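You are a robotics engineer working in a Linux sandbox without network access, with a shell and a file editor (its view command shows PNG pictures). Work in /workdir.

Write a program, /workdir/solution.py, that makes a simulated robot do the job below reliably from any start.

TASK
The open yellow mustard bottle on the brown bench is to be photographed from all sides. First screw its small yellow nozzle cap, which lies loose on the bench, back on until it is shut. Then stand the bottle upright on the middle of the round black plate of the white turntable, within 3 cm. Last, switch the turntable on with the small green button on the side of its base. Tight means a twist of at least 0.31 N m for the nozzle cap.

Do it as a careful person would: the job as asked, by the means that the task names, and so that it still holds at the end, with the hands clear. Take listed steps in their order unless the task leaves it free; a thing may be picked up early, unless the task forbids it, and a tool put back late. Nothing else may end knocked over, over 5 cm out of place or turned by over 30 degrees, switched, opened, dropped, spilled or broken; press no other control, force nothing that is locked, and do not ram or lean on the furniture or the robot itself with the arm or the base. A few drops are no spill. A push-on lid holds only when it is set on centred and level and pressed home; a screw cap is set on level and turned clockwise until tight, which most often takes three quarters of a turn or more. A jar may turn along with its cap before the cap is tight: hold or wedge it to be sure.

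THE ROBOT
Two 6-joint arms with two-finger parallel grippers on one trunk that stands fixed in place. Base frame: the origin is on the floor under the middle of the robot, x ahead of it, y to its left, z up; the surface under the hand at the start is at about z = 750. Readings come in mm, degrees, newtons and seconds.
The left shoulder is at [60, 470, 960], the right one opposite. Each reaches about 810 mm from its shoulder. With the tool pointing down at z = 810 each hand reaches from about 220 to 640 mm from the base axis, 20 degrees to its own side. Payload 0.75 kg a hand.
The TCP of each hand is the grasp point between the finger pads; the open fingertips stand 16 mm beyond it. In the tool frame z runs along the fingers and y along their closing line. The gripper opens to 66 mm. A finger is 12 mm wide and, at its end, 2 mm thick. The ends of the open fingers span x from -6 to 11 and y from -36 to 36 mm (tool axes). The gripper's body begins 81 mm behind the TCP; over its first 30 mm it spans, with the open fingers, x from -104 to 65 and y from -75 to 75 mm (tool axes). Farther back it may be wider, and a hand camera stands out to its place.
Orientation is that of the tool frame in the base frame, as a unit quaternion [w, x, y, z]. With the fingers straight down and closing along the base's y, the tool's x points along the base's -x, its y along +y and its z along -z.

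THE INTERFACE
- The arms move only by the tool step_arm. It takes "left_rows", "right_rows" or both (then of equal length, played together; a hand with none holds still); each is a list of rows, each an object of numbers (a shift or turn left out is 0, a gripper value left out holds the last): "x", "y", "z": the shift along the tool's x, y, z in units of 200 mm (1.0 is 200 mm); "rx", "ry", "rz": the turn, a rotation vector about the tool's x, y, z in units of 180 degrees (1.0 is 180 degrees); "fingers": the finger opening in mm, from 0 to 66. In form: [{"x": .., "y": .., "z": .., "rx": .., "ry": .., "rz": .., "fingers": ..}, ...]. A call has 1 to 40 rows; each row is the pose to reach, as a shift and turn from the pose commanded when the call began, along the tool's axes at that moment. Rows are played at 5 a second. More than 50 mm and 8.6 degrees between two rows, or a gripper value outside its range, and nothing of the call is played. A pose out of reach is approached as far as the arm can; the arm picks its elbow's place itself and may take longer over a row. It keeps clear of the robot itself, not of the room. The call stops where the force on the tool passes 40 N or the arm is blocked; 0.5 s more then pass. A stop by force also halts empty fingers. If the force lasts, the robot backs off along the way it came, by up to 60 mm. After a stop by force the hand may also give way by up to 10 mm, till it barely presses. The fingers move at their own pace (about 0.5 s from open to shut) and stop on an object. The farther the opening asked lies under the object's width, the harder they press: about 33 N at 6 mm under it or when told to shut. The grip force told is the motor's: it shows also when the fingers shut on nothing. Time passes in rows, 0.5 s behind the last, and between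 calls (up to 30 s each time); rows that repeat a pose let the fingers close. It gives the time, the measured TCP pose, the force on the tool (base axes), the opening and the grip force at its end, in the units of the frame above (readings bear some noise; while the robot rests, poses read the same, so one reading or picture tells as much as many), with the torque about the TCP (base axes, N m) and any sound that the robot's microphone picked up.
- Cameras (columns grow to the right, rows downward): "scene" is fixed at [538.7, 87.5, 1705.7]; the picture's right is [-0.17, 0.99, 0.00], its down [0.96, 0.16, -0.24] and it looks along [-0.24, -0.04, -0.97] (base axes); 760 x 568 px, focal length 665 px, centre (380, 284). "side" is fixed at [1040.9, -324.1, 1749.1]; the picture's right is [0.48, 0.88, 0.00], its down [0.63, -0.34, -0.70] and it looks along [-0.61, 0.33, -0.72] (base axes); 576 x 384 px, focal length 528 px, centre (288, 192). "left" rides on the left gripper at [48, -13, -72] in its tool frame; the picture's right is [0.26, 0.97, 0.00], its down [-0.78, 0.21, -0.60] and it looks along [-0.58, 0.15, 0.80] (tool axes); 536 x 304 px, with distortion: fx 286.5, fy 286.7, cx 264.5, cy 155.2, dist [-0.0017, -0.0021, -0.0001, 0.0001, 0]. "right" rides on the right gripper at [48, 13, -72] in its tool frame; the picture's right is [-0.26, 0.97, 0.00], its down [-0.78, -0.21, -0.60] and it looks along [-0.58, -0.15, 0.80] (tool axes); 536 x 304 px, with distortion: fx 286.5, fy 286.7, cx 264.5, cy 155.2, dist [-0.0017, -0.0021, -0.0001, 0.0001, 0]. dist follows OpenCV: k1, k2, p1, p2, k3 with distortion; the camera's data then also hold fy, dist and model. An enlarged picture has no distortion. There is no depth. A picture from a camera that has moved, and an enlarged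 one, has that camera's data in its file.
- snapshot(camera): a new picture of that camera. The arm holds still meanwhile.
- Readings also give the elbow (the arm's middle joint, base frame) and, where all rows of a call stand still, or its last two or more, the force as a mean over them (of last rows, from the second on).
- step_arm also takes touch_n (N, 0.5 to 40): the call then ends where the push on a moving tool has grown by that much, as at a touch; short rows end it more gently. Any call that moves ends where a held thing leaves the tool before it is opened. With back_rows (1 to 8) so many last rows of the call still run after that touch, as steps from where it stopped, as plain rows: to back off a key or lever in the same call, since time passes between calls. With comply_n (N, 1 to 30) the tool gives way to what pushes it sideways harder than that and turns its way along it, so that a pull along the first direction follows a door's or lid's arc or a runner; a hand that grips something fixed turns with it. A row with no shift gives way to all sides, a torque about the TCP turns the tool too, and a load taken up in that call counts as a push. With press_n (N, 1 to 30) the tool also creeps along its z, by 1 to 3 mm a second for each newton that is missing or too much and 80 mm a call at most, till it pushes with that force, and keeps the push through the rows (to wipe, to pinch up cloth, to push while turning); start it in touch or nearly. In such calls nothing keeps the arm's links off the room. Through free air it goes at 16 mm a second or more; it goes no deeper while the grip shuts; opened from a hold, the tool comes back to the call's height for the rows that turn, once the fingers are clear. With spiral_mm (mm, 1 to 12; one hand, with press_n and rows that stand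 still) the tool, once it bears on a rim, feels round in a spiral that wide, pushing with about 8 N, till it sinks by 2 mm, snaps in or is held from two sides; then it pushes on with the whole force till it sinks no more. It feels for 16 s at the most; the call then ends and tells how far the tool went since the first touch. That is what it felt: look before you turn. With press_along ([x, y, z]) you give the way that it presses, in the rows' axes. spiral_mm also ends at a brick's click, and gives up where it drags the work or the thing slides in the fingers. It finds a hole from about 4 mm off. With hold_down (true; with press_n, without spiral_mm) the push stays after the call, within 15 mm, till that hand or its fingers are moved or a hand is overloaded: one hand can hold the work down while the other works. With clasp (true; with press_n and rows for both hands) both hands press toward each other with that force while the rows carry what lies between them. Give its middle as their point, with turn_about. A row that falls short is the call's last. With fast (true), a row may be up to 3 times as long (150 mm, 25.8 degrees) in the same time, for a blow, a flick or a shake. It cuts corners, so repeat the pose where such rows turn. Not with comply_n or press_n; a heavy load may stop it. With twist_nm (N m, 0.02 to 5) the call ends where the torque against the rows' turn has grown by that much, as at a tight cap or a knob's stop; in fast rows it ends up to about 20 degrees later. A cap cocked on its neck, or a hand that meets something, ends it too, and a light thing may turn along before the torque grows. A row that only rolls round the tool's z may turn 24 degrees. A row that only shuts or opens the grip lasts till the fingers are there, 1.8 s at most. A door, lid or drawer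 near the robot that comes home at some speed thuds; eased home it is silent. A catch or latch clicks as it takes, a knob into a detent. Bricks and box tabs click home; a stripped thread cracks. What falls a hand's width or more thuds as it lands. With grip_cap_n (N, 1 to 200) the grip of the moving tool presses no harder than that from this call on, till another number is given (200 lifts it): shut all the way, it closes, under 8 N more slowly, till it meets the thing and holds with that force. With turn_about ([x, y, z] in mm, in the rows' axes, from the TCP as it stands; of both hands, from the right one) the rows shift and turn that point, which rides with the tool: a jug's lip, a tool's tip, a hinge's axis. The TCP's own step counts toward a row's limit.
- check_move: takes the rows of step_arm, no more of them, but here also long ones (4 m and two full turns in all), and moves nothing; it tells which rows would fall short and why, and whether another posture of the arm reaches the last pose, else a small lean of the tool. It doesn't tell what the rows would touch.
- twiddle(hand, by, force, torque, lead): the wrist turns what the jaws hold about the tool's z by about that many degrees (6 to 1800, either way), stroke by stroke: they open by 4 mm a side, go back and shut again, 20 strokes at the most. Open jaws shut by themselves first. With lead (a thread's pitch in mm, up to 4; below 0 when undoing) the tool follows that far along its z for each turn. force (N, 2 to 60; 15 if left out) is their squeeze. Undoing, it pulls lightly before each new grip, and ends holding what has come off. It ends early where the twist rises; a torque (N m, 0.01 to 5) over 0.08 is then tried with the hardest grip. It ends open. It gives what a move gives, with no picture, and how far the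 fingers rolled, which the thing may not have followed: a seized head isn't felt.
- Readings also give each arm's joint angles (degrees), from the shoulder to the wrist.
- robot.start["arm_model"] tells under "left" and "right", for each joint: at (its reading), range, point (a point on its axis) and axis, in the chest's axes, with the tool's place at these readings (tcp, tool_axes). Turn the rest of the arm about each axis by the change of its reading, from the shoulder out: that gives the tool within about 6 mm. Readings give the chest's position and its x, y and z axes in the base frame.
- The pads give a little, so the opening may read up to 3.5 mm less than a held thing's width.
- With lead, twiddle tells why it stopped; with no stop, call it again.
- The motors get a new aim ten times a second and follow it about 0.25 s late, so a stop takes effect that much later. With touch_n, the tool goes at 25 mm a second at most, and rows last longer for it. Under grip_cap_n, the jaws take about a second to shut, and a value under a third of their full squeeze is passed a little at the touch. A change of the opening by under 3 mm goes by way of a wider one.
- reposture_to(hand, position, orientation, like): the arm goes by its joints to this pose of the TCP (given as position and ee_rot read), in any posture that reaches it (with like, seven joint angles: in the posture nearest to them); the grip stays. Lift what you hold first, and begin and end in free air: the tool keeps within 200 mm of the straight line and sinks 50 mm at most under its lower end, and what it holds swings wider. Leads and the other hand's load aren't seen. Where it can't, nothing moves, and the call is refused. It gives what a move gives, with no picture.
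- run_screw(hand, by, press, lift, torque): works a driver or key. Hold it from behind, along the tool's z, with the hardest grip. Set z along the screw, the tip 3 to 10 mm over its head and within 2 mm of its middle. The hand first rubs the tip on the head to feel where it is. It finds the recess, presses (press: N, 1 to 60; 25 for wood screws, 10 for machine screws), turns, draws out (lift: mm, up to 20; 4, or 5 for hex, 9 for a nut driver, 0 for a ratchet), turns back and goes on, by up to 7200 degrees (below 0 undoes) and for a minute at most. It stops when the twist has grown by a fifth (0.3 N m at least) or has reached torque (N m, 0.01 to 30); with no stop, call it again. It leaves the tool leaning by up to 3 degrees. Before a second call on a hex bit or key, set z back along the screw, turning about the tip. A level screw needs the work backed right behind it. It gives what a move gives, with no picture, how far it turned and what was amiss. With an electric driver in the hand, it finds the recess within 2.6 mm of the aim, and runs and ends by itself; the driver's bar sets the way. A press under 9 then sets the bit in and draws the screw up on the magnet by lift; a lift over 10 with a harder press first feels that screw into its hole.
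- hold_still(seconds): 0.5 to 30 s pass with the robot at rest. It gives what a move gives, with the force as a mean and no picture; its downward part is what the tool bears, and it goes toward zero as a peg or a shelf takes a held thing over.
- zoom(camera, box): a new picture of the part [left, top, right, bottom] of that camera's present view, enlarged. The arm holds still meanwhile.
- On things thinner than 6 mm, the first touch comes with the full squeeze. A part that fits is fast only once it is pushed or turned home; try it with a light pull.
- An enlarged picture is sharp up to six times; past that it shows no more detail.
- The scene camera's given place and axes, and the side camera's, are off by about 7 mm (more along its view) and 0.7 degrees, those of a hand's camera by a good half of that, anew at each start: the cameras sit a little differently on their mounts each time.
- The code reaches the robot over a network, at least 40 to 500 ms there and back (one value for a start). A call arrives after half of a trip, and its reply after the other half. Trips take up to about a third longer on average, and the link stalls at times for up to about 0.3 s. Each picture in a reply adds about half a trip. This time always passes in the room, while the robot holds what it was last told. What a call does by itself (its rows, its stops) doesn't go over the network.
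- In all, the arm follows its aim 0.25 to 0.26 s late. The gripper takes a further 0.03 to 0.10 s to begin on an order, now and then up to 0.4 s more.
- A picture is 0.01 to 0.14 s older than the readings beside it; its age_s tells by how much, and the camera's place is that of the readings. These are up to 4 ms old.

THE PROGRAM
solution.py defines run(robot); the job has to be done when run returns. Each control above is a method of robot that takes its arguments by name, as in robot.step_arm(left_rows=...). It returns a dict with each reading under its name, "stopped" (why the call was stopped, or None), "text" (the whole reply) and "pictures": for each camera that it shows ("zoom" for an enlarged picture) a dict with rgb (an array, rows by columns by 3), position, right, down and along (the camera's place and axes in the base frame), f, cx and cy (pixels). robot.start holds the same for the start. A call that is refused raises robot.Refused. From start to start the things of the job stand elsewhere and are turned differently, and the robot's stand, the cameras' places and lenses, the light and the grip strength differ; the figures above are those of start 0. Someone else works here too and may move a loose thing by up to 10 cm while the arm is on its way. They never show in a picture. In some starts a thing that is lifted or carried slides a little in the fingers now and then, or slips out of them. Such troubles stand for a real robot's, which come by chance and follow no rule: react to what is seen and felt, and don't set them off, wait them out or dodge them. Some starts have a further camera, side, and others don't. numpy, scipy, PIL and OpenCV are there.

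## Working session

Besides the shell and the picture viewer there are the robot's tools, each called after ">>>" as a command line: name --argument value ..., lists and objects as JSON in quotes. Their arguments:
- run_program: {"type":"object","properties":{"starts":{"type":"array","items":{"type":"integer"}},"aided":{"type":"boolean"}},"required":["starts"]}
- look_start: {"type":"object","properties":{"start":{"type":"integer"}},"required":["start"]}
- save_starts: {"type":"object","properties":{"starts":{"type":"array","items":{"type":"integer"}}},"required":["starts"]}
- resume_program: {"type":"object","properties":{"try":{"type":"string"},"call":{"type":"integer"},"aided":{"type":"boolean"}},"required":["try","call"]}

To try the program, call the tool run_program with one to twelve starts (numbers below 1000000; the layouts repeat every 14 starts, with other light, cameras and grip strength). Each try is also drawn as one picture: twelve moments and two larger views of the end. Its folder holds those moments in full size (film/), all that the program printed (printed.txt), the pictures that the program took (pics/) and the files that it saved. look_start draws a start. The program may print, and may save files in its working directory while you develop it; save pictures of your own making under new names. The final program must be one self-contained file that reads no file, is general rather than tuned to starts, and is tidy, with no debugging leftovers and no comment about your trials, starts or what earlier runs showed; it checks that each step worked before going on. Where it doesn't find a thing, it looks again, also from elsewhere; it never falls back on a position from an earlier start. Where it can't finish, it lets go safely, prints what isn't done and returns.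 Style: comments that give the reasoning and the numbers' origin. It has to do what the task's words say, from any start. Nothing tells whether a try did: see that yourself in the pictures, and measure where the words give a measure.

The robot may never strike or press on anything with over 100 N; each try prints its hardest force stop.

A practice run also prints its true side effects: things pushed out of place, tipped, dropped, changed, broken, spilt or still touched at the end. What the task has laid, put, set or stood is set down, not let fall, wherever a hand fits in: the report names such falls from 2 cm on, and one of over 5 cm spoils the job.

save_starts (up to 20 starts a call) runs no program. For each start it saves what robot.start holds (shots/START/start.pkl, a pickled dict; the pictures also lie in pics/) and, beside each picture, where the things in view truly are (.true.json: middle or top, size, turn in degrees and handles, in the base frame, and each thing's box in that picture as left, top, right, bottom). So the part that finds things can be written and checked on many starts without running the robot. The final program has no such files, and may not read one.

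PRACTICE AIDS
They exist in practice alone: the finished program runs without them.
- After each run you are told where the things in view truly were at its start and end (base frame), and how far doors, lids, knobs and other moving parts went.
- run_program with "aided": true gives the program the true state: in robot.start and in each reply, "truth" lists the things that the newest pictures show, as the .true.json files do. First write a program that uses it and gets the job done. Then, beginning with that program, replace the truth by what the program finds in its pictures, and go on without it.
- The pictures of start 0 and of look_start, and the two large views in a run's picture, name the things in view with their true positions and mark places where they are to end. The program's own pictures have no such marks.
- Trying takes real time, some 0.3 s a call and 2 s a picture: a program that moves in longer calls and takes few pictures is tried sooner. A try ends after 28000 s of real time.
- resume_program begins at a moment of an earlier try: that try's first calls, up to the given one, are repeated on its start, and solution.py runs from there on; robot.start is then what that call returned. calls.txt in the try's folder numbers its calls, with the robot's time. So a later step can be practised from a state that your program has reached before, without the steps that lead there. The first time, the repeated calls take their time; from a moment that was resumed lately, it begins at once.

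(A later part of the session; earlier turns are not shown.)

```bash
cd /workdir && cat src/a_motion.py src/b_arm.py src/c_vision.py
```

```text
from collections import Counter
from contextlib import suppress
from functools import cached_property
from itertools import product

import cv2
import numpy as np
from scipy.optimize import least_squares
from scipy.spatial.transform import Rotation

# ---------------------------------------------------------------- frames

UP = np.array([0.0, 0.0, 1.0])
BENCH_Z = 750.0


def turn(axis, degrees):
    """Rotation matrix about the x (0), y (1) or z (2) axis."""
    c, s = np.cos(np.radians(degrees)), np.sin(np.radians(degrees))
    i, j = (axis + 1) % 3, (axis + 2) % 3
    m = np.eye(3)
    m[i, i], m[i, j], m[j, i], m[j, j] = c, -s, s, c
    return m


def from_rotvec(degrees):
    return Rotation.from_rotvec(degrees, degrees=True).as_matrix()


def to_rotvec(matrix):
    return Rotation.from_matrix(matrix).as_rotvec(degrees=True)


def between(axes, other):
    """The angle between two orientations."""
    return np.linalg.norm(to_rotvec(axes @ other.T))


def swing(a, b):
    """The smallest rotation that takes direction a to direction b."""
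    axis = np.cross(a, b)
    sine = np.linalg.norm(axis)
    return from_rotvec(axis / max(sine, 1e-12) * np.degrees(np.arctan2(sine, np.dot(a, b))))


def path(start, end, step, degrees, least=1):
    """The poses along the straight way from one pose to another, at most that many mm and degrees apart."""
    shift, twist = end[0] - start[0], to_rotvec(end[1] @ start[1].T)
    count = max(least, int(np.ceil(max(np.linalg.norm(shift) / step, np.linalg.norm(twist) / degrees))))
    return [(start[0] + share * shift, from_rotvec(share * twist) @ start[1]) for share in np.arange(1, count + 1) / count]


def wrap(degrees, period=360.0):
    return (degrees + period / 2) % period - period / 2


def bearing(vector):
    return np.degrees(np.arctan2(vector[1], vector[0]))


def level(heading):
    """Horizontal unit vector of that heading."""
    return turn(2, heading)[:, 0]


def tool_axes(heading, pitch):
    """Tool pointing `pitch` below level along `heading`, closing sideways, camera underneath."""
    return turn(2, heading) @ turn(1, pitch - 90) @ np.diag([-1.0, 1.0, -1.0])


# ---------------------------------------------------------------- arm kinematics

# Link lengths and the upper arm's crank are those of robot.start["arm_model"].
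SHOULDER = {"left": np.array([60.0, 470.0, 960.0]), "right": np.array([60.0, -470.0, 960.0])}
SENSE = {"left": -1.0, "right": 1.0}
UPPER_ARM, FOREARM, HAND, CRANK = 305.9, 300.0, 199.7, 11.23
FLANGE = np.array([[0.0, 0.0, 1.0], [0.0, 1.0, 0.0], [-1.0, 0.0, 0.0]])


def forward(hand, q):
    """TCP pose for the joints base, shoulder, elbow, forearm roll, wrist pitch, wrist roll."""
    base = turn(2, SENSE[hand] * q[0])
    elbow = SHOULDER[hand] + UPPER_ARM * (base @ turn(1, q[1] + CRANK - 90))[:, 0]
    forearm = base @ turn(1, q[1] + q[2] - 90)
    axes = forearm @ turn(0, SENSE[hand] * q[3]) @ turn(1, q[4]) @ turn(0, SENSE[hand] * q[5]) @ FLANGE
    return elbow + FOREARM * forearm[:, 0] + HAND * axes[:, 2], axes


def postures(hand, position, axes):
    """The joints for a TCP pose with the wrist pitched either way; out of reach the elbow comes out straight."""
    wrist = position - HAND * axes[:, 2] - SHOULDER[hand]
    bend = np.arccos(np.clip((wrist @ wrist - UPPER_ARM**2 - FOREARM**2) / (2 * UPPER_ARM * FOREARM), -1, 1))
    rise = np.arctan2(wrist[2], np.hypot(*wrist[:2]))
    rise += np.arctan2(FOREARM * np.sin(bend), UPPER_ARM + FOREARM * np.cos(bend))
    heading, shoulder, elbow = bearing(wrist), 90 - CRANK - np.degrees(rise), np.degrees(bend) + CRANK
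    m = (turn(2, heading) @ turn(1, shoulder + elbow - 90)).T @ axes @ FLANGE.T
    roll, spin = bearing([-m[2, 0], m[1, 0]]), bearing([m[0, 2], m[0, 1]])
    pitch = np.degrees(np.arccos(np.clip(m[0, 0], -1, 1)))
    s = SENSE[hand]
    return [np.array([s * heading, shoulder, elbow, s * wrap(roll + flip), sign * pitch, s * wrap(spin + flip)])
            for flip, sign in ((0, 1), (180, -1))]


def inverse(hand, position, axes, near=np.zeros(6)):
    """The posture whose forearm roll is nearest to that of `near`."""
    return min(postures(hand, position, axes), key=lambda q: abs(q[3] - near[3]))


def alike(hand, pose, joints):
    """The posture whose wrist is pitched the same way as in these joints."""
    return postures(hand, *pose)[int(joints[4] < 0)]


# ---------------------------------------------------------------- moving an arm

# Friction lets each joint rest anywhere in a band round its command. These are the bands' half widths in
# degrees, found by reversing one joint at a time; the shoulder's is worth 9 mm of height at the hand.
HALF_BAND = np.array([0.18, 1.0, 0.5, 0.15, 0.3, 0.15])
SAG = np.array([0.0, -1.0, -0.3, 0.0, 0.0, 0.0])  # the bands' middles, as command minus reading
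LOAD_BAND, LOAD_SAG = np.outer((0.4, -1.1), np.eye(6)[1])  # what the full bottle adds to the two at the shoulder
PAD_X = 3.0  # the fingertips' pads span tool x from -1 to 9


class Setback(Exception):
    """A step did not work; the hands withdraw and the job goes on from a fresh look."""


class Session:
    """The robot and its newest readings."""

    def __init__(self, robot):
        self.robot = robot
        self.readings = robot.start

    def call(self, control, **arguments):
        try:
            reply = getattr(self.robot, control)(**arguments)
        except self.robot.Refused as refusal:
            raise Setback(f"{control} was refused: {refusal}") from refusal
        if "left_position" in reply:
            self.readings = reply
        return reply

    def heard(self, sound):
        return sound in self.readings["text"]

    def view(self, camera, shift=(0.0, 0.0, 0.0)):
        return View(self.call("snapshot", camera=camera)["pictures"][camera], shift)


class Arm:
    """One arm, moved to poses as its motors read them, with the joints' friction allowed for."""

    def __init__(self, session, hand):
        self.session, self.hand = session, hand
        self.command = self.pose
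        self.sag, self.band, self.loaded = SAG, HALF_BAND, False

    def read(self, name):
        return self.session.readings[f"{self.hand}_{name}"]

    @property
    def pose(self):
        w, x, y, z = self.read("ee_rot")
        return np.array(self.read("position")), Rotation.from_quat([x, y, z, w]).as_matrix()

    @property
    def joints(self):
        return inverse(self.hand, *self.pose, near=np.delete(self.read("joint angles"), 2))

    @property
    def lag(self):
        q = self.joints
        return wrap(inverse(self.hand, *self.command, near=q) - q)

    def play(self, poses, fingers=None, **options):
        """Command these poses as rows; returns why the call was stopped, or None."""
        steps = [self.command]
        for pose in poses:
            steps += path(steps[-1], pose, 48, 8.3)  # just within a row's limits
        for first in range(1, len(steps), 20):  # 20 rows turn less than the 180 degrees that a rotation vector holds
            origin, axes = self.command
            rows = []
            for position, orientation in steps[first:first + 20]:
                shift, twist = axes.T @ (position - origin) / 200, to_rotvec(axes.T @ orientation) / 180
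                rows.append(dict(zip(("x", "y", "z", "rx", "ry", "rz"), map(float, (*shift, *twist)))))
                if fingers is not None:
                    rows[-1]["fingers"] = float(fingers)
            stopped = self.session.call("step_arm", **{f"{self.hand}_rows": rows}, **options)["stopped"]
            if stopped:
                self.command = self.pose
                return stopped
            self.command = (position, orientation)
        return None

    def move(self, position, axes, step=30.0, free=True, **options):
        """Go in a straight line, `step` mm a row, each joint's command led by its friction band."""
        q = before = self.joints
        side = np.clip((self.lag - self.sag) / self.band, -1, 1)
        poses = []
        for pose in path(self.pose, (position, axes), step, 5, least=2):
            ahead = inverse(self.hand, *pose, q)
            side = np.clip(side + wrap(ahead - q) / self.band, -1, 1)
            q = ahead
            poses.append(forward(self.hand, q + self.sag + side * self.band))
        stopped = self.play(poses + poses[-1:], **options)
        if free and not stopped:
            self.learn(before)
        return stopped

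    def learn(self, before):
        """A joint that has just slid rests at its band's edge, which tells where the band lies."""
        q, lag = self.joints, self.lag
        moved = wrap(q - before)
        sag = np.where(abs(moved) > 1.0, lag - np.sign(moved) * self.band, self.sag)
        self.sag = np.clip(sag, lag - 1.3 * self.band, lag + 1.3 * self.band)
        if abs(q[4]) < 15:  # with the wrist straight its two rolls cannot be told apart
            self.sag[[3, 5]] = 0.0

    def bear(self, loaded):
        """Reckon with the bottle's weight from now on, or no longer."""
        self.sag = self.sag + (loaded - self.loaded) * LOAD_SAG
        self.band, self.loaded = HALF_BAND + loaded * LOAD_BAND, loaded

    def nudge(self, shift, twist=(0.0, 0.0, 0.0), **options):
        """Shift and turn the command itself (base axes): small steps that do not jerk a stuck joint loose."""
        origin, axes = self.command
        poses = path(self.command, (origin + shift, from_rotvec(twist) @ axes), 6, 3, least=2)
        return self.play(poses + poses[-1:], **options)

    def roll(self, degrees, step, **options):
        """Turn clockwise, as the hand looks, about the line through the middle of the pads, `step` degrees a row."""
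        origin, axes = self.command
        count = int(np.ceil(abs(degrees) / step))
        turned = [axes @ turn(2, degrees * row / count) for row in range(1, count + 1)]
        return self.play([(origin + PAD_X * (axes - new)[:, 0], new) for new in turned], **options)

    def relax(self):
        """Command the middle of every joint's band, so the arm neither pushes nor moves when it lets go."""
        goal, goal_axes = forward(self.hand, self.joints + self.sag)
        return self.nudge(goal - self.command[0], to_rotvec(goal_axes @ self.command[1].T))

    def repose(self, position, axes, joints):
        """Swing to a pose in free air, in the posture of these joints."""
        x, y, z, w = Rotation.from_matrix(axes).as_quat()
        like, before = np.insert(joints, 2, 0.0), self.joints
        try:
            stopped = self.session.call("reposture_to", hand=self.hand, position=[float(v) for v in position],
                                        orientation=[float(v) for v in (w, x, y, z)], like=[float(v) for v in like])["stopped"]
        except Setback as refusal:
            return f"{refusal}; nothing moved"
        if not stopped:
            self.command = np.array(position, float), axes
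            self.learn(before)
        elif "nothing moved" not in stopped:
            self.command = self.pose
        return stopped

    def fingers(self, opening, **options):
        """Set the opening and wait for it; returns the opening reached."""
        self.play([self.command] * 4, fingers=opening, **options)
        return self.read("opening")


# ---------------------------------------------------------------- pictures

class View:
    """A picture with its camera; pixel (0, 0) covers the square from 0 to 1."""

    def __init__(self, picture, shift=(0.0, 0.0, 0.0)):
        rgb = np.asarray(picture["rgb"], np.float32)
        # A camera's white lies anywhere from 200 to 255; the brightest red is made 255, so that overexposure always looks the same.
        self.rgb = rgb * np.float32(255 / max(np.percentile(cv2.GaussianBlur(rgb[..., 0], (0, 0), 1.5), 99.9), 170))
        self.size = np.array(self.rgb.shape[1::-1])
        self.axes = np.stack([picture["right"], picture["down"], picture["along"]], axis=1).astype(float)
        self.origin = np.asarray(picture["position"], float) + shift
        self.f = np.array([picture["f"], picture.get("fy", picture["f"])], float)
        self.centre = np.array([picture["cx"], picture["cy"]], float)
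        self.k1, self.k2 = picture["dist"][:2] if picture.get("dist") is not None else (0.0, 0.0)

    def stretch(self, flat):
        r2 = np.minimum((flat**2).sum(-1, keepdims=True), 2.0)
        return 1 + self.k1 * r2 + self.k2 * r2**2

    def project(self, points):
        local = (points - self.origin) @ self.axes
        flat = local[..., :2] / np.maximum(local[..., 2:], 1.0)
        return self.centre + self.f * flat * self.stretch(flat)

    def rays(self, pixels):
        flat = (np.asarray(pixels, float) - self.centre) / self.f
        flat = flat / self.stretch(flat / self.stretch(flat))
        rays = np.concatenate([flat, np.ones_like(flat[..., :1])], axis=-1) @ self.axes.T
        return rays / np.linalg.norm(rays, axis=-1, keepdims=True)

    def at_height(self, pixels, z):
        rays = self.rays(pixels)
        return self.origin + rays * (z - self.origin[2]) / np.minimum(rays[..., 2:], -1e-3)

    def scale(self, point):
        """Pixels per mm at that point."""
        return self.f[0] / max((point - self.origin) @ self.axes[:, 2], 1.0)

    def shows(self, points, margin=0.0):
        pixels = self.project(points)
        return ((pixels > margin) & (pixels < self.size - margin)).all(-1)

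    @cached_property
    def yellow(self):
        """The mask of the yellow plastic."""
        red, green, blue = cv2.GaussianBlur(self.rgb, (0, 0), 0.7).transpose(2, 0, 1)
        # The hue is 0 for red and 1 for pure yellow: 0.7 to 0.85 on the plastic and, by the same camera, 0.25 less on the bench.
        hue, strong = (green - blue) / np.maximum(red - blue, 1), (red - blue) / np.maximum(red, 1)
        sure = (red > 0.95 * green) & (red > 45) & (strong > 0.5) & ((hue - 0.5) * strong > 0.14)
        sure |= (red > 248) & (green > 235) & (green - (red + blue) / 2 > 17)  # overexposed, it pales toward white
        unclipped = sure & (red < 250)
        usual, light = (np.median(hue[unclipped]), np.median(red[unclipped])) if unclipped.sum() > 30 else (0.8, 200)
        # A sheen pales it but keeps its hue; such pixels count where they join on to sure ones.
        likely = (hue > np.where(red < 250, min(usual, 0.8) - 0.12, 0.68)) & (hue < usual + 0.15)
        likely &= (strong > np.interp(red / light, (0.6, 1.1), (0.55, 0.25))) & (red > 0.45 * light)
        labels = cv2.connectedComponents(cv2.morphologyEx((sure | likely).astype(np.uint8), cv2.MORPH_OPEN, np.ones((3, 3))))[1]
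        mask = (np.bincount(labels[sure & (labels > 0)], minlength=labels.max() + 1) > 20)[labels].astype(np.uint8)
        # White is glare on the plastic in narrow gaps of the mask, and wherever the mask makes up most of its border.
        white = (red > 240) & (green > 225)
        count, labels = cv2.connectedComponents((white & (mask == 0)).astype(np.uint8))
        border = (cv2.dilate(labels.astype(np.float32), np.ones((5, 5))) * (labels == 0)).astype(int).ravel()
        glare = np.bincount(border, mask.ravel(), count) > 0.5 * np.bincount(border, minlength=count)
        mask |= white & (glare[labels] | cv2.morphologyEx(mask, cv2.MORPH_CLOSE, np.ones((13, 13))))
        cv2.drawContours(mask, blobs(mask, 30), -1, 1, cv2.FILLED)  # over label and mouth
        return mask


def sample(image, pixels):
    """The image's values at these places, which must have two or three axes."""
    places = np.asarray(pixels, np.float32).reshape(len(pixels), -1, 2) - 0.5
    values = cv2.remap(image, places, None, cv2.INTER_LINEAR, borderMode=cv2.BORDER_REPLICATE)
    return values.reshape(np.shape(pixels)[:-1] + image.shape[2:])


def blobs(mask, least):
    """The outer contours of the mask's parts of at least that area, largest first."""
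    found = cv2.findContours(mask, cv2.RETR_EXTERNAL, cv2.CHAIN_APPROX_NONE)[0]
    return sorted((c for c in found if cv2.contourArea(c) >= least), key=cv2.contourArea, reverse=True)


def outline(view, contour, count=160):
    """Points on a yellow blob's own edge, to a fraction of a pixel; not where a finger or the frame cuts it."""
    ring = contour[:, 0].astype(float) + 0.5
    tangent = np.roll(ring, -3, axis=0) - np.roll(ring, 3, axis=0)
    outward = tangent[:, ::-1] * [-1, 1] / np.maximum(np.linalg.norm(tangent, axis=1, keepdims=True), 1e-6)
    pick = np.unique(np.linspace(0, len(ring) - 1, count).astype(int))
    ring, outward = ring[pick], outward[pick]
    steps = np.linspace(-3.5, 4.5, 33)
    across = ring[:, None] + steps[:, None] * outward[:, None]
    colours = sample(view.rgb, across)
    # Green over red and blue tells yellow from brown, red over blue yellow from a green wall, blue over red glare
    # from brown. The clearest of the three is used.
    mixes = np.moveaxis(colours @ np.array([[-0.5, 0.25, -0.2], [1.0, 0.0, 0.0], [-0.5, -0.25, 0.2]]), -1, 0)
    contrast = mixes[..., :6].mean(-1) - mixes[..., -6:].mean(-1)
    profile = mixes[contrast.argmax(0), np.arange(len(ring))]
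    inside, outside = profile[:, :6].mean(1), profile[:, -6:].mean(1)
    share = np.clip((profile - outside[:, None]) / np.maximum(inside - outside, 1.0)[:, None], 0, 1)
    points = ring + (steps[0] + (share.sum(1) - 0.5) * (steps[1] - steps[0]))[:, None] * outward
    light = colours[:, [0, -4]].max(-1)
    free = light[:, 1] > 0.3 * light[:, 0]  # the black fingers are mostly under a third as bright as the plastic
    return points[free & (inside - outside > 10) & ((ring > 4) & (ring < view.size - 4)).all(1)]


# ---------------------------------------------------------------- shapes

class Solid:
    """A union of upright parts, each given as rows of height, half length, half width and squareness."""

    def __init__(self, *parts):
        self.parts = [np.array(part, float).T for part in parts]
        self.height = max(part[0, -1] for part in self.parts)
        self.radius = np.hypot(self.height / 2, max(part[1].max() for part in self.parts))

    def middle(self, pose):
        return pose[0] + pose[1][:, 2] * self.height / 2

    def distance(self, points):
        """Roughly the distance outside the surface; zero exactly on it."""
        x, y, z = abs(points[..., 0]) + 1e-6, abs(points[..., 1]) + 1e-6, points[..., 2]
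        radius, nearest = np.hypot(x, y), np.inf
        for heights, *columns in self.parts:
            length, width, power = (np.interp(z, heights, column) for column in columns)
            side = radius * (1 - ((x / length) ** power + (y / width) ** power) ** (-1 / power))
            nearest = np.minimum(nearest, np.maximum(side, np.maximum(heights[0] - z, z - heights[-1])))
        return nearest

    def graze(self, pose, origin, rays):
        """By what angle (radians) each ray passes outside the solid; below zero it goes through it."""
        start, rays = (origin - pose[0]) @ pose[1], rays @ pose[1]
        depth, span = rays @ (UP * self.height / 2 - start), self.radius
        for count in (33, 9, 7):
            depths = depth[:, None] + np.linspace(-span, span, count)
            distance = self.distance(start + depths[..., None] * rays[:, None])
            depth, span = depths[np.arange(len(rays)), distance.argmin(1)], 2 * span / (count - 1)
        return distance.min(1) / np.maximum(depth, 40.0)


class Toppled(Solid):
    """A solid tipped over toward x by that angle, about the point `pivot` of its axis, which ends up at half its new height."""

    def __init__(self, solid, degrees, pivot, height):
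        self.solid, self.axes, self.pivot = solid, turn(1, degrees), pivot
        self.height, self.radius = height, solid.height - pivot

    def distance(self, points):
        return self.solid.distance((points - UP * self.height / 2) @ self.axes + UP * self.pivot)


def round_part(*rows):
    return [(z, radius, radius, 2.0) for z, radius in rows]


def moved(pose, change, height):
    """The pose shifted by change[:3] and turned by change[3:] about its axis' point at that height."""
    axes = from_rotvec(change[3:]) @ pose[1]
    return pose[0] + change[:3] + height * (pose[1][:, 2] - axes[:, 2]), axes


def robust_fit(misses, doubt, scales, inner=1.0):
    """Gauss-Newton on misses (px) with a Cauchy loss of falling scale, held to zero by a prior of spread `doubt`.

    Misses below zero are judged on `inner` times that scale.
    """
    x, prior = np.zeros(len(doubt)), 1 / np.asarray(doubt, float) ** 2
    for scale in scales:
        miss = misses(x)
        slope = np.stack([(misses(x + step) - miss) / 0.1 for step in 0.1 * np.eye(len(x))], axis=1)
        # Neighbouring edge points err together, so each counts as a tenth of a measurement.
        weight = 0.1 / (scale**2 + (miss / np.where(miss < 0, inner, 1.0)) ** 2)
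        x -= np.linalg.solve(slope.T @ (slope * weight[:, None]) + np.diag(prior), slope.T @ (weight * miss) + prior * x)
    return x


def misfit(view, points, solid, pose):
    """By how many pixels, on average, the solid's outline misses the points; a stray one counts as 2."""
    return np.minimum(abs(view.f[0] * solid.graze(pose, view.origin, view.rays(points))), 2).mean()


def fit_outline(view, points, *things, coarse=12.0):
    """Poses at which the things' joint silhouette runs through the points, and the share of these that it meets.

    Each thing is a solid, a guess of its pose and the doubt of that guess (3 in mm, 3 in degrees). `coarse` is how
    many mm the guessed outline may be off.
    """
    rays = view.rays(points)

    def poses(changes):
        return [moved(guess, change, solid.height / 2) for (solid, guess, _), change in zip(things, changes.reshape(-1, 6))]

    def misses(changes):
        return view.f[0] * np.min([thing[0].graze(pose, view.origin, rays) for thing, pose in zip(things, poses(changes))], axis=0)

    # Labels, glare and fingers only ever bite into the outline, so points inside it are trusted less.
    solid, guess, _ = things[-1]
    per_mm = view.scale(solid.middle(guess))
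    scales = np.maximum(per_mm * np.r_[np.geomspace(coarse, 0.4, 10), 0.4, 0.4], 0.6)
    changes = robust_fit(misses, np.concatenate([doubt for _, _, doubt in things]), scales, inner=0.6)
    return poses(changes), np.mean(abs(misses(changes)) < 2.5 * scales[-1])
```

```bash
cd /workdir && cat src/d_things.py src/f_hand.py src/dev.py
```

```text
# Both shapes were fitted to the things' outlines in pictures from all sides; z counts from the foot.
BOTTLE = Solid([(0, 42.4, 23.3, 2.86), (3, 44.3, 25.3, 2.86), (8, 45.3, 26.1, 2.86), (16, 45.6, 26.4, 2.86),
                (28, 45.3, 26.4, 2.86), (42, 43.7, 25.4, 2.86), (56, 41.9, 24.6, 2.86), (70, 41.6, 24.4, 2.87),
                (84, 43.3, 24.9, 2.87), (98, 45.1, 26.3, 2.81), (110, 44.6, 26.3, 2.76), (120, 43.3, 25.9, 2.72),
                (128, 40.9, 24.3, 2.72), (135, 36.8, 21.8, 2.72), (141, 29.1, 19.2, 2.33), (146, 22.0, 17.6, 2.0),
                (149, 18.0, 16.7, 2.0)], round_part((100, 15.4), (160, 15.4)))
CAP = Solid(round_part((0, 18.3), (10.8, 18.5), (11.8, 18.3)), round_part((10, 12.5), (16.5, 12.5)),
            round_part((10, 10.0), (20, 10.0), (23, 9.3), (26, 7.9), (29, 6.4), (33, 4.5), (34, 3.8)))
SEAT_DEPTH, SHUT_DEPTH = 5.0, 8.0  # how far the cap reaches down over the neck, set on and shut, as the hand camera sees it
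SHUT_BOTTLE = Solid(*(part.T for part in BOTTLE.parts), *(part.T + (BOTTLE.height - SHUT_DEPTH, 0, 0, 0) for part in CAP.parts))
SKIRT = 6.0  # the height of the middle of the cap's skirt, where the fingers take it
FALLEN_CAP = Toppled(CAP, 123.0, SKIRT, 37.0)  # on its skirt's edge and its nozzle's tip, as follows from the shape
PLATE_Z, PLATE_RADIUS = 797.0, 88.0
BASE_Z, BASE_HALF = 786.0, 95.0  # the turntable's square white base
BUTTON = np.array([-99.0, -58.0, -28.0])  # the middle of the button's face from that of the plate, x into the face
BUTTON_WIDTH, BUTTON_HEIGHT = 19.5, 15.0


def spread(across, height, lean, spin):
    """A pose's doubt: mm sideways and in height, degrees of lean and about the upright."""
    return np.array([across, across, height, lean, lean, spin], float)


def standing(place, heading=0.0, z=BENCH_Z):
    return np.array([place[0], place[1], z]), turn(2, heading)


def area(view, contour, z):
    """A blob's area in square mm, were it at that height."""
    return cv2.contourArea(contour) / view.scale(view.at_height(contour[:, 0].mean(0), z)) ** 2


def yellow_share(view, solid, pose):
    """How much of the solid's silhouette is yellow, of what is in the picture and not behind something black."""
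    rng = np.random.default_rng(0)
    points = rng.uniform(-1, 1, (3000, 3)) * solid.radius + UP * solid.height / 2
    points = pose[0] + points[solid.distance(points) < -1] @ pose[1].T
    pixels = view.project(points[view.shows(points)])
    if len(pixels) < 10:
        return 0.0
    mask = view.yellow.copy()
    for blob in blobs(mask, 30):  # label and glare count as bottle
        cv2.fillConvexPoly(mask, cv2.convexHull(blob), 1)
    yellow, light = sample(mask, pixels) > 0, sample(view.rgb, pixels).max(-1)
    seen = yellow | (light > 0.45 * np.median(light[yellow])) if yellow.any() else ~yellow
    return float(yellow[seen].mean())


def warm_share(view, solid, pose):
    """How much of the solid's silhouette may be yellow plastic in any light, from brown shade to sheen."""
    pixels = (np.indices((40, 24)).reshape(2, -1).T + 0.5) * view.size / (40, 24)
    red, green, blue = sample(view.rgb, pixels).T
    warm = ((blue < 0.62 * red) & (green < 1.05 * red)) | ((red > 235) & (blue < 0.9 * red))
    inside = solid.graze(pose, view.origin, view.rays(pixels)) < -0.05
    return (warm & inside).sum() / max(inside.sum(), 1)


def find_near(view, solid, guess, doubt):
    """The pose of a yellow thing near `guess`, or of the likeliest blob elsewhere, or None."""
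    middle, found = solid.middle(guess), []
    size = (solid.radius * view.scale(middle)) ** 2
    for blob in blobs(view.yellow, 0.15 * size)[:3]:
        points, ray = outline(view, blob), view.rays(blob[:, 0].mean(0))
        if len(points) < 25:
            continue
        on_ray = view.origin + ray * np.linalg.norm(middle - view.origin)
        for start in (guess, (guess[0] + on_ray - middle, guess[1])):
            (pose,), share = fit_outline(view, points, (solid, start, doubt), coarse=solid.radius / 7)
            sound = pose[1][2, 2] > np.cos(np.radians(15)) and abs(pose[0][2] - guess[0][2]) < 50
            if sound and share > 0.4 and yellow_share(view, solid, pose) > 0.7:
                found.append((share, pose))
    dfit(view, solid, found, guess, doubt)  # DEV
    return max(found, key=lambda fit: fit[0])[1] if found else None


def find_button(view, guess):
    """The pose of the green button's face, x pointing into it, near `guess`, or None. Its width tells its distance."""
    across, down = np.meshgrid(np.arange(-130, 130, 0.25), np.arange(60, -60, -0.25))
    plane = guess[0] + np.dstack([0 * across, across, down]) @ guess[1].T
    red, green, blue = cv2.GaussianBlur(sample(view.rgb, view.project(plane)), (0, 0), 1.5).transpose(2, 0, 1)
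    # It has 1.4 times as much green as red or blue, the grey round it and the display 0.9 to 1.05 times.
    mask = (green > 1.15 * np.maximum(red, blue)) & view.shows(plane, 2)
    for blob in blobs(mask.astype(np.uint8), 120 / 0.25**2):
        corners = cv2.boxPoints(cv2.minAreaRect(blob))
        low = corners[np.argsort(corners[:, 1])[2:]]  # the lower edge is the face's own; over the upper one its top shows
        width, area = np.linalg.norm(low[0] - low[1]) / 4, cv2.contourArea(blob) / 16
        if 14 < width < 30 and 0.65 < area / width**2 < 1.1 and cv2.contourArea(blob) > 0.85 * cv2.contourArea(corners):
            edge = sample(plane.astype(np.float32), low.mean(0)[None] + 0.5)[0]
            dbutton(view, width, area)  # DEV
            return view.origin + (edge - view.origin) * BUTTON_WIDTH / width + BUTTON_HEIGHT / 2 * UP, guess[1]
    return None


# ---------------------------------------------------------------- the hand cameras' mounts

def mount_error(views):
    """How far a hand camera truly sits from its given place, from the open fingers' edges; the views are in tool axes.

    Before a dark background the struts inside a finger can pass for its edges, so it takes more than one background.
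    """
    # A fingertip's edges as a line of corners, measured in hand camera pictures: far side, end, near side.
    corners = np.array([(-5.1, 33, -9), (-0.8, 33, 16), (9.1, 33, 16), (9.0, 35, 16), (14.4, 39, -4)])
    points, outward = [], []
    for side, first in product((-1, 1), (0, 1, 3)):
        ends = corners[first:first + 2] * (1, side, 1)
        points.append(ends[0] + np.linspace(0.15, 0.85, 10)[:, None] * (ends[1] - ends[0]))
        along = side * np.diff(views[0].project(ends), axis=0)[0]
        outward.append(np.tile(along[::-1] * (1, -1) / np.linalg.norm(along), (10, 1)))
    points, outward, error = np.concatenate(points), np.concatenate(outward), np.zeros(3)
    lights = [np.log(cv2.GaussianBlur(view.rgb.max(-1), (0, 0), 1.0) + 10) for view in views]
    for step, count, reach in ((1.2, 12, 3.0), (0.3, 6, 1.5)):  # out to 14 mm, over three times the stated error
        errors = error + step * (np.indices([2 * count + 1] * 3).reshape(3, -1).T - count)
        pixels = views[0].project(points - errors[:, None])
        contrasts = [sample(light, pixels + reach * outward) - sample(light, pixels - reach * outward) for light in lights]
        error = errors[np.clip(contrasts, -0.2, 0.5).mean((0, 2)).argmax()]
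    return error


# ---------------------------------------------------------------- the bench from above

CELL = 2.0  # mm
GRID = np.stack(np.meshgrid(np.arange(180, 800, CELL), np.arange(-560, 560, CELL), indexing="ij"), axis=-1)


def from_above(view, z):
    """The picture laid out on the level plane at that height, and where it has any content."""
    points = np.dstack([GRID, np.full(GRID.shape[:2], z)])
    return sample(view.rgb, view.project(points)), view.shows(points)


def disc(radius):
    size = 2 * int(radius / CELL) + 1
    return cv2.getStructuringElement(cv2.MORPH_ELLIPSE, (size, size))


def ring_points(centre, radius, z, count=72):
    angles = np.linspace(0, 2 * np.pi, count, endpoint=False)[:, None]
    radius = np.atleast_1d(radius)
    return np.stack([centre[0] + radius * np.cos(angles), centre[1] + radius * np.sin(angles), z + 0 * radius * angles], axis=-1)


def turntable_at(view, centre):
    """The pose of the plate's top, its x across one of the base's sides, if there is a turntable about there."""
    radii = PLATE_RADIUS + np.arange(-12, 12.1, 0.5)
    rays = ring_points(centre, radii, PLATE_Z)
    rise = np.gradient(cv2.GaussianBlur(np.log(sample(view.rgb[..., 0], view.project(rays)) + 10), (7, 1), 0), axis=1)
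    edge = rays[np.arange(len(rays)), rise.argmax(1), :2]
    fit = least_squares(lambda c: np.linalg.norm(edge - c[:2], axis=1) - c[2], [*centre, PLATE_RADIUS], loss="cauchy")
    if np.mean(abs(fit.fun) < 3) < 0.5 or abs(fit.x[2] - PLATE_RADIUS) > 7:
        return None
    # The base's corners are the only things round the plate that are bright in blue, at every 90 degrees.
    blue = sample(view.rgb[..., 2], view.project(ring_points(fit.x, np.arange(102, 122, 3.0), BASE_Z, 180))).mean(1)
    waves = np.fft.fft(blue)
    if abs(waves[4]) < 0.12 * abs(waves[0]):
        return None
    return standing(fit.x, wrap(-np.degrees(np.angle(waves[4])) / 4 - 45, 90), PLATE_Z)


def find_turntable(view):
    """The turntable at one of the likeliest dark discs, or None."""
    rgb, seen = from_above(view, PLATE_Z)
    # The plate is dark and both the base and the bench are bright in red.
    distance = np.hypot(*(np.indices((101, 101)) - 50)) * CELL
    inner, outer = abs(distance - PLATE_RADIUS + 12) < 4, abs(distance - PLATE_RADIUS - 7) < 4
    response = seen * cv2.filter2D(np.log(rgb[..., 0] + 10), -1, outer / outer.sum() - inner / inner.sum())
    for _ in range(6):  # the robot's own round feet and joints are dark discs too
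        centre = GRID[np.unravel_index(response.argmax(), seen.shape)]
        plate = turntable_at(view, centre)
        if plate is not None:
            return plate
        response[np.linalg.norm(GRID - centre, axis=-1) < 40] = 0
    return None


def find_bench(view):
    """The bench's outline (a convex contour in mm) and the spots of it that something hides."""
    rgb, seen = from_above(view, BENCH_Z)
    red, green, blue = cv2.GaussianBlur(rgb, (0, 0), 1.0).transpose(2, 0, 1) + 1
    # Wood has 0.6 to 0.8 as much green as red and under 0.6 as much blue; floor, robot and white cloth have more blue.
    brown = seen & (green > 0.5 * red) & (green < 0.87 * red) & (blue < 0.66 * red) & (red > 40)
    if brown.any():  # in warm light the floor passes for brown too, but the bench is most of it
        brown &= blue / red < np.percentile((blue / red)[brown], 35) + 0.11
    parts = blobs(cv2.morphologyEx(brown.astype(np.uint8), cv2.MORPH_OPEN, disc(10)), 20000 / CELL**2)
    if not parts:
        return None, np.empty((0, 2))
    hull = cv2.convexHull(np.concatenate(parts))
    inside = cv2.erode(cv2.fillConvexPoly(np.zeros(seen.shape, np.uint8), hull, 1), disc(8)) > 0
    other = cv2.morphologyEx((inside & seen & ~brown).astype(np.uint8), cv2.MORPH_OPEN, disc(8))
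    return (GRID[0, 0] + CELL * hull[:, 0, ::-1]).astype(np.float32), GRID[::6, ::6][other[::6, ::6] > 0]


def yellow_parts(view, mask, least, z):
    """The mask's blobs of at least that many square mm that lie over the bench's part of the room."""
    places = [(blob, view.at_height(blob[:, 0].mean(0) + 0.5, z)) for blob in blobs(mask, 30)]
    return [(blob, place) for blob, place in places
            if (place[:2] > GRID[0, 0]).all() and (place[:2] < GRID[-1, -1]).all() and area(view, blob, z) > least]


def find_bottle(view, solid, plate):
    """The pose of the bottle standing upright on the bench or on the plate, or None."""
    # From above it covers 4300 square mm, from any other side more.
    for blob, _ in yellow_parts(view, view.yellow, 2500, BENCH_Z + 95)[:3]:
        points, pixel = outline(view, blob), blob[:, 0].mean(0) + 0.5
        on_plate = np.linalg.norm((view.at_height(pixel, PLATE_Z + 95) - plate[0])[:2]) < PLATE_RADIUS
        floor = PLATE_Z if on_plate else BENCH_Z
        if len(points) < 30:
            continue
        place = view.at_height(pixel, floor + 95)
        for height, lean in ((0.1, 0.5), (10, 4)):  # as a fixed camera errs, and as one on a hand does
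            fits = [fit_outline(view, points, (solid, standing(place, heading, floor), spread(30, height, lean, 30)))
                    for heading in (0, 60, 120)]
            (pose,), share = max(fits, key=lambda fit: fit[1])
            if share > 0.5 and yellow_share(view, solid, pose) > 0.7:
                return standing(pose[0], heading_of(pose), floor)
    return None


def without(view, mask, solid, pose, margin):
    """The mask less the solid's silhouette, widened by that many mm."""
    pixels = np.stack([columns, rows], axis=1) + 0.5
    covered = view.f[0] * solid.graze(pose, view.origin, view.rays(pixels)) < margin * view.scale(solid.middle(pose))
    mask = mask.copy()
    mask[rows[covered], columns[covered]] = 0
    return cv2.morphologyEx(mask, cv2.MORPH_OPEN, np.ones((3, 3), np.uint8))


def find_cap(view, solid, bottle):
    """The shape and pose of the cap, upright or fallen over, on the bench beside that bottle; else two Nones."""
    mask = without(view, view.yellow, solid, bottle, 3.0)
    # From above it covers 1075 square mm.
    for blob, place in yellow_parts(view, mask, 450, BENCH_Z + 12):
        points = outline(view, blob)
        if area(view, blob, BENCH_Z + 12) > 1800 or len(points) < 16:
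            continue
        fits = []
        # From some sides the two have the same outline, so the fallen one has to fit twice as well.
        for shape, heading, handicap in [(CAP, 0, 1)] + [(FALLEN_CAP, heading, 2) for heading in range(0, 360, 60)]:
            (pose,), share = fit_outline(view, points, (shape, standing(place, heading), spread(10, 0.1, 0.5, 30)), coarse=5)
            fits.append((handicap * misfit(view, points, shape, pose), share, shape, pose))
        _, share, shape, pose = min(fits, key=lambda fit: fit[0])
        if share > 0.5:
            return shape, pose
    return None, None


# ---------------------------------------------------------------- a hand with its camera

OPEN = 66.0


def composed(outer, inner):
    return outer[0] + outer[1] @ inner[0], outer[1] @ inner[1]


def inverted(pose):
    return -pose[0] @ pose[1], pose[1].T


class Hand(Arm):
    """An arm steered by its own camera.

    The motors' readings are off by centimetres and degrees, but by nearly the same over a short way. So a thing is
    located in the frame of the readings, and located again at every step toward it.
    """

    def __init__(self, session, hand):
        super().__init__(session, hand)
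        self.mount = None  # the camera's true place less its given one, in tool axes
        self.first_view = self.in_tool_axes(View(session.robot.start["pictures"][hand]))
        self.grip = None  # the opening at which the fingers closed on something
        self.way_out = []  # poses that lead clear of the things on the bench
        self.surprise = None  # where a thing was last found far from its expected place

    def look(self):
        return self.session.view(self.hand, self.pose[1] @ self.mount)

    def in_tool_axes(self, view):
        position, axes = self.pose
        view.origin, view.axes = (view.origin - position) @ axes, axes.T @ view.axes
        return view

    def locate(self, solid, guess, doubt):
        name, view = "cap" if solid in (CAP, FALLEN_CAP) else "bottle", self.look()
        pose = find_near(view, solid, guess, doubt)
        # Close up, glare and shadow can spoil the outline; an estimate from a step before stands if it is still all yellow.
        if pose is None and doubt[0] < 10 and yellow_share(view, solid, guess) > 0.85:
            return guess
        if pose is None:
            raise Setback(f"the {self.hand} camera does not find the {name}")
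        if apart(pose, guess) > 10 + 1.5 * doubt[0]:
            # Found in the same odd place again after a fresh survey, it has not been moved: the readings are that far off.
            before, self.surprise = self.surprise, pose
            if before is None or apart(pose, before) > 15 or apart(pose, guess) > 80:
                raise Setback(f"the {name} is not where it was seen before")
        return pose

    def check_arrival(self, pose, stopped):
        dmove(self, pose, stopped)  # DEV
        if stopped:
            raise Setback(f"the {self.hand} arm was stopped: {stopped}")
        position, axes = self.pose
        if np.linalg.norm(position - pose[0]) > 35 or between(axes, pose[1]) > 10:
            raise Setback(f"the {self.hand} arm did not get where it was sent")

    def go(self, pose, **options):
        self.check_arrival(pose, self.move(*pose, **options))

    def swing_to(self, pose, like=None):
        """To a pose at travel height, with the wrist pitched as it will be in the pose `like`."""
        self.withdraw()
        for _ in range(3):  # the robot searches for its way by chance, and does not always find it
            stopped = self.repose(*pose, alike(self.hand, pose, inverse(self.hand, *(like or pose))))
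            if not stopped or "nothing moved" not in stopped:
                break
        self.check_arrival(pose, stopped)

    def retrace(self):
        while self.way_out:
            self.go(self.way_out.pop(0), step=20)

    def withdraw(self):
        """Out from among the things and up to travel height."""
        self.retrace()
        if self.pose[0][2] < TRAVEL_Z - 30:
            self.move(*aloft(self.pose))

    def park(self):
        """Beside the bench, out of every fixed camera's way."""
        side = -SENSE[self.hand]
        pose = np.array([260.0, 520.0 * side, TRAVEL_Z + 20]), tool_axes(15 * side, 90)
        if np.linalg.norm(self.pose[0] - pose[0]) > 60:
            self.swing_to(pose)
        if self.mount is None:
            self.mount = mount_error([self.first_view, self.in_tool_axes(self.session.view(self.hand))])

    def toward(self, goal, seen, heading):
        """A goal found from a thing as seen, which truly stands upright at that heading.

        The wrist's errors turn the camera but hardly the way that the arm moves, so the way is turned back by them.
        """
        at = self.pose[0]
        return at + turn(2, heading) @ seen[1].T @ (goal[0] - at), goal[1]

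    def steer(self, aim, within, degrees, tries=6):
        """Correct the pose until aim(), which looks, asks for less than `within` (mm, tool axes) and those degrees."""
        for attempt in range(tries + 1):
            position, axes = aim()
            at, at_axes = self.pose
            miss, twist = (position - at) @ at_axes, to_rotvec(axes @ at_axes.T)
            dlog("     steer", miss, twist @ at_axes)  # DEV
            if (abs(miss) <= within).all() and np.linalg.norm(twist) <= degrees:
                return True
            if attempt == tries:
                return False
            if np.linalg.norm(miss) > 8:
                self.go((position, axes))
            else:
                # What is nearly right is left alone, so that the sticky shoulder is not jerked loose for it.
                self.nudge(at_axes @ np.where(abs(miss) > 0.5 * np.asarray(within), miss, 0), twist)

    def close(self, narrowest, widest, thing):
        opening = self.fingers(0)
        if not narrowest < opening < widest:
            self.fingers(OPEN)
            raise Setback(f"the {self.hand} fingers did not close on the {thing}")
        self.grip = opening

    @property
    def holds(self):
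        return self.grip is not None and self.read("opening") > self.grip - 6

    def carry(self, pose, **options):
        self.go(pose, step=12, **options)
        if not self.holds:
            raise Setback(f"the {self.hand} hand's load has slipped")

    def touch_down(self, most, push):
        """Sink until the command is `push` mm farther under the reading than in free air; False if it never is."""
        q = self.joints
        sinking = np.sign(wrap(inverse(self.hand, *shifted(self.pose, -5 * UP), q) - q))
        free = self.pose[0][2] - min(self.command[0][2], forward(self.hand, q + self.sag + sinking * self.band)[0][2])
        for _ in range(int((most + push + free - self.pose[0][2] + self.command[0][2]) / 6) + 1):
            stopped = self.nudge(-6 * UP)
            dlog("     down", self.pose[0], round(self.pose[0][2] - self.command[0][2] - free, 1), self.read("contact_force"), self.lag, stopped or "")  # DEV
            if stopped or self.pose[0][2] - self.command[0][2] > free + push:
                return True
        return False

    def let_go(self):
        """Open with the arm at ease, so that it does not spring."""
        self.bear(False)
        self.relax()
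        self.fingers(OPEN)
        self.grip = None


# ---- dev helpers
import pickle
from PIL import Image
np.set_printoptions(suppress=True, linewidth=200, precision=1, legacy="1.25")
DEV = {'n': 0, 'log': open('log.txt', 'w', buffering=1), 'calls': 0}
def dlog(*a): print(f"[{DEV['calls']}]", *a, file=DEV['log'])
def dstart(job):
    s = job.session; DEV['aided'] = 'truth' in s.robot.start; call = s.call
    def counted(control, **k):
        o = call(control, **k); DEV['calls'] += 1
        ex = [l for l in o['text'].split('\n') if l.strip() and not l.startswith(('left', 'right', 'chest', 'time', 'truth', 'It is', 'picture'))]
        ex = [l for l in ex if not l.startswith('stops so far')]
        if ex and control != 'snapshot' and control != 'zoom': dlog('   TEXT', control, ' | '.join(ex)[:300])
        if 'pictures' in o and o['pictures']: DEV['last'] = o
        return o
    s.call = counted
def dmove(a, pose, stopped):
    dlog('   mv', a.hand[0], a.pose[0], 'err', a.pose[0] - pose[0], to_rotvec(a.pose[1] @ pose[1].T), 'q', np.round(a.joints).astype(int), a.read('opening'), stopped or '')
def dtruth(s, tag, show=('nozzle cap', 'mustard bottle')):
    if not DEV['aided']: return dlog('  ', tag)
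    T = {}
    for cam in ('side', 'scene', 'right'):
        if cam in s.robot.start['pictures'] or cam != 'side':
            try: o = s.call('snapshot', camera=cam)
            except Exception: continue
            for t in o.get('truth') or []: T.setdefault(t['name'], t)
            if all(n in T for n in show): break
    dlog('   T', tag, ' | '.join(f"{n[:3]} {T[n]['centre']} y{T[n]['yaw']} t{T[n]['tilt']}" for n in show if n in T), np.subtract(T[show[0]]['centre'], T[show[1]]['centre']) if all(n in T for n in show) else ''); return T
def ddraw(view, things, name, points=()):
    im = view.rgb.clip(0, 255).astype(np.uint8); a = np.radians(np.arange(0, 360, 8))
    for solid, pose in things:
        if solid is FALLEN_CAP: pose = composed(pose, (UP * 18.5 - 6 * solid.axes[:, 2], solid.axes)); solid = CAP
        for part in solid.parts:
            for z, l, w, p in part.T[[0, len(part.T) // 2, -1]]:
                c, sn = np.cos(a), np.sin(a); P = np.c_[l * np.sign(c) * abs(c) ** (2 / p), w * np.sign(sn) * abs(sn) ** (2 / p), 0 * a + z]
                for u in view.project(pose[0] + P @ pose[1].T): cv2.circle(im, tuple(np.clip(u, -999, 9999).astype(int).tolist()), 0, (0, 0, 255))
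    for u in points: cv2.circle(im, tuple(u.astype(int).tolist()), 0, (255, 0, 0))
    Image.fromarray(im).save(name)
def dfit(view, solid, found, guess, doubt):
    n = DEV['calls']; b = max(found, key=lambda f: f[0]) if found else None
    ddraw(view, [(solid, b[1])] if b else [], f'f{n:03d}.png')
    pickle.dump({'pic': DEV['last']['pictures'], 'origin': view.origin, 'solid': [BOTTLE, CAP, SHUT_BOTTLE, FALLEN_CAP].index(solid), 'guess': guess, 'doubt': doubt, 'found': b}, open(f'f{n:03d}.pkl', 'wb'))
    dlog('    fit', 'cap' if solid is CAP else 'fallen' if solid is FALLEN_CAP else 'bottle', [round(float(f[0]), 2) for f in found], *((b[1][0], 'up', b[1][1][:2, 2] * 57.3, 'hd', round(heading_of(b[1]))) if b else ()))
def dfit2(view, things, share, points):
    n = DEV['calls']; ddraw(view, things, f'f{n:03d}.png', points); (_, c), (_, b) = things
    pickle.dump({'pic': DEV['last']['pictures'], 'origin': view.origin, 'poses': (c, b)}, open(f'f{n:03d}.pkl', 'wb'))
    neck = b[0] + 160 * b[1][:, 2]
    dlog('    fit2', round(float(share), 2), 'neck', neck, 'up', b[1][:2, 2] * 57.3, 'hd', round(heading_of(b)), 'cap-neck', c[0] - neck, 'capup', c[1][:2, 2] * 57.3, 'capmid-botmid', CAP.middle(c) - BOTTLE.middle(b))

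def dbutton(view, width, area):
    n = DEV['calls']; Image.fromarray(view.rgb.clip(0, 255).astype(np.uint8)).save(f'f{n:03d}.png')
    dlog('    button w', round(float(width), 1), 'aspect', round(float(area / width ** 2), 2))
def dparts(s, tag=''):
    if not DEV['aided']: return
    T = {}
    for cam in ('left', 'scene'):
        for t in s.call('snapshot', camera=cam).get('truth') or []: T.setdefault(t['name'], t)
    dlog('   T', tag, *[(n, T[n].get('centre'), T[n].get('now')) for n in ('turntable button', 'turntable plate') if n in T])
def dsurvey(view, L):
    n = DEV['calls']; ddraw(view, [(s, p) for s, p in ((L.shape, L.bottle), (L.cap_shape, L.cap)) if p is not None], f'f{n:03d}.png', view.project(np.c_[L.clutter, np.full(len(L.clutter), 750.)]))
    pickle.dump({'pic': DEV['last']['pictures'], 'origin': view.origin}, open(f'f{n:03d}.pkl', 'wb'))
    dlog('survey', *[None if p is None else (p[0].round(), round(heading_of(p))) for p in (L.bottle, L.cap, L.plate)], 'FALLEN' * (L.cap_shape is FALLEN_CAP), len(L.clutter))
```

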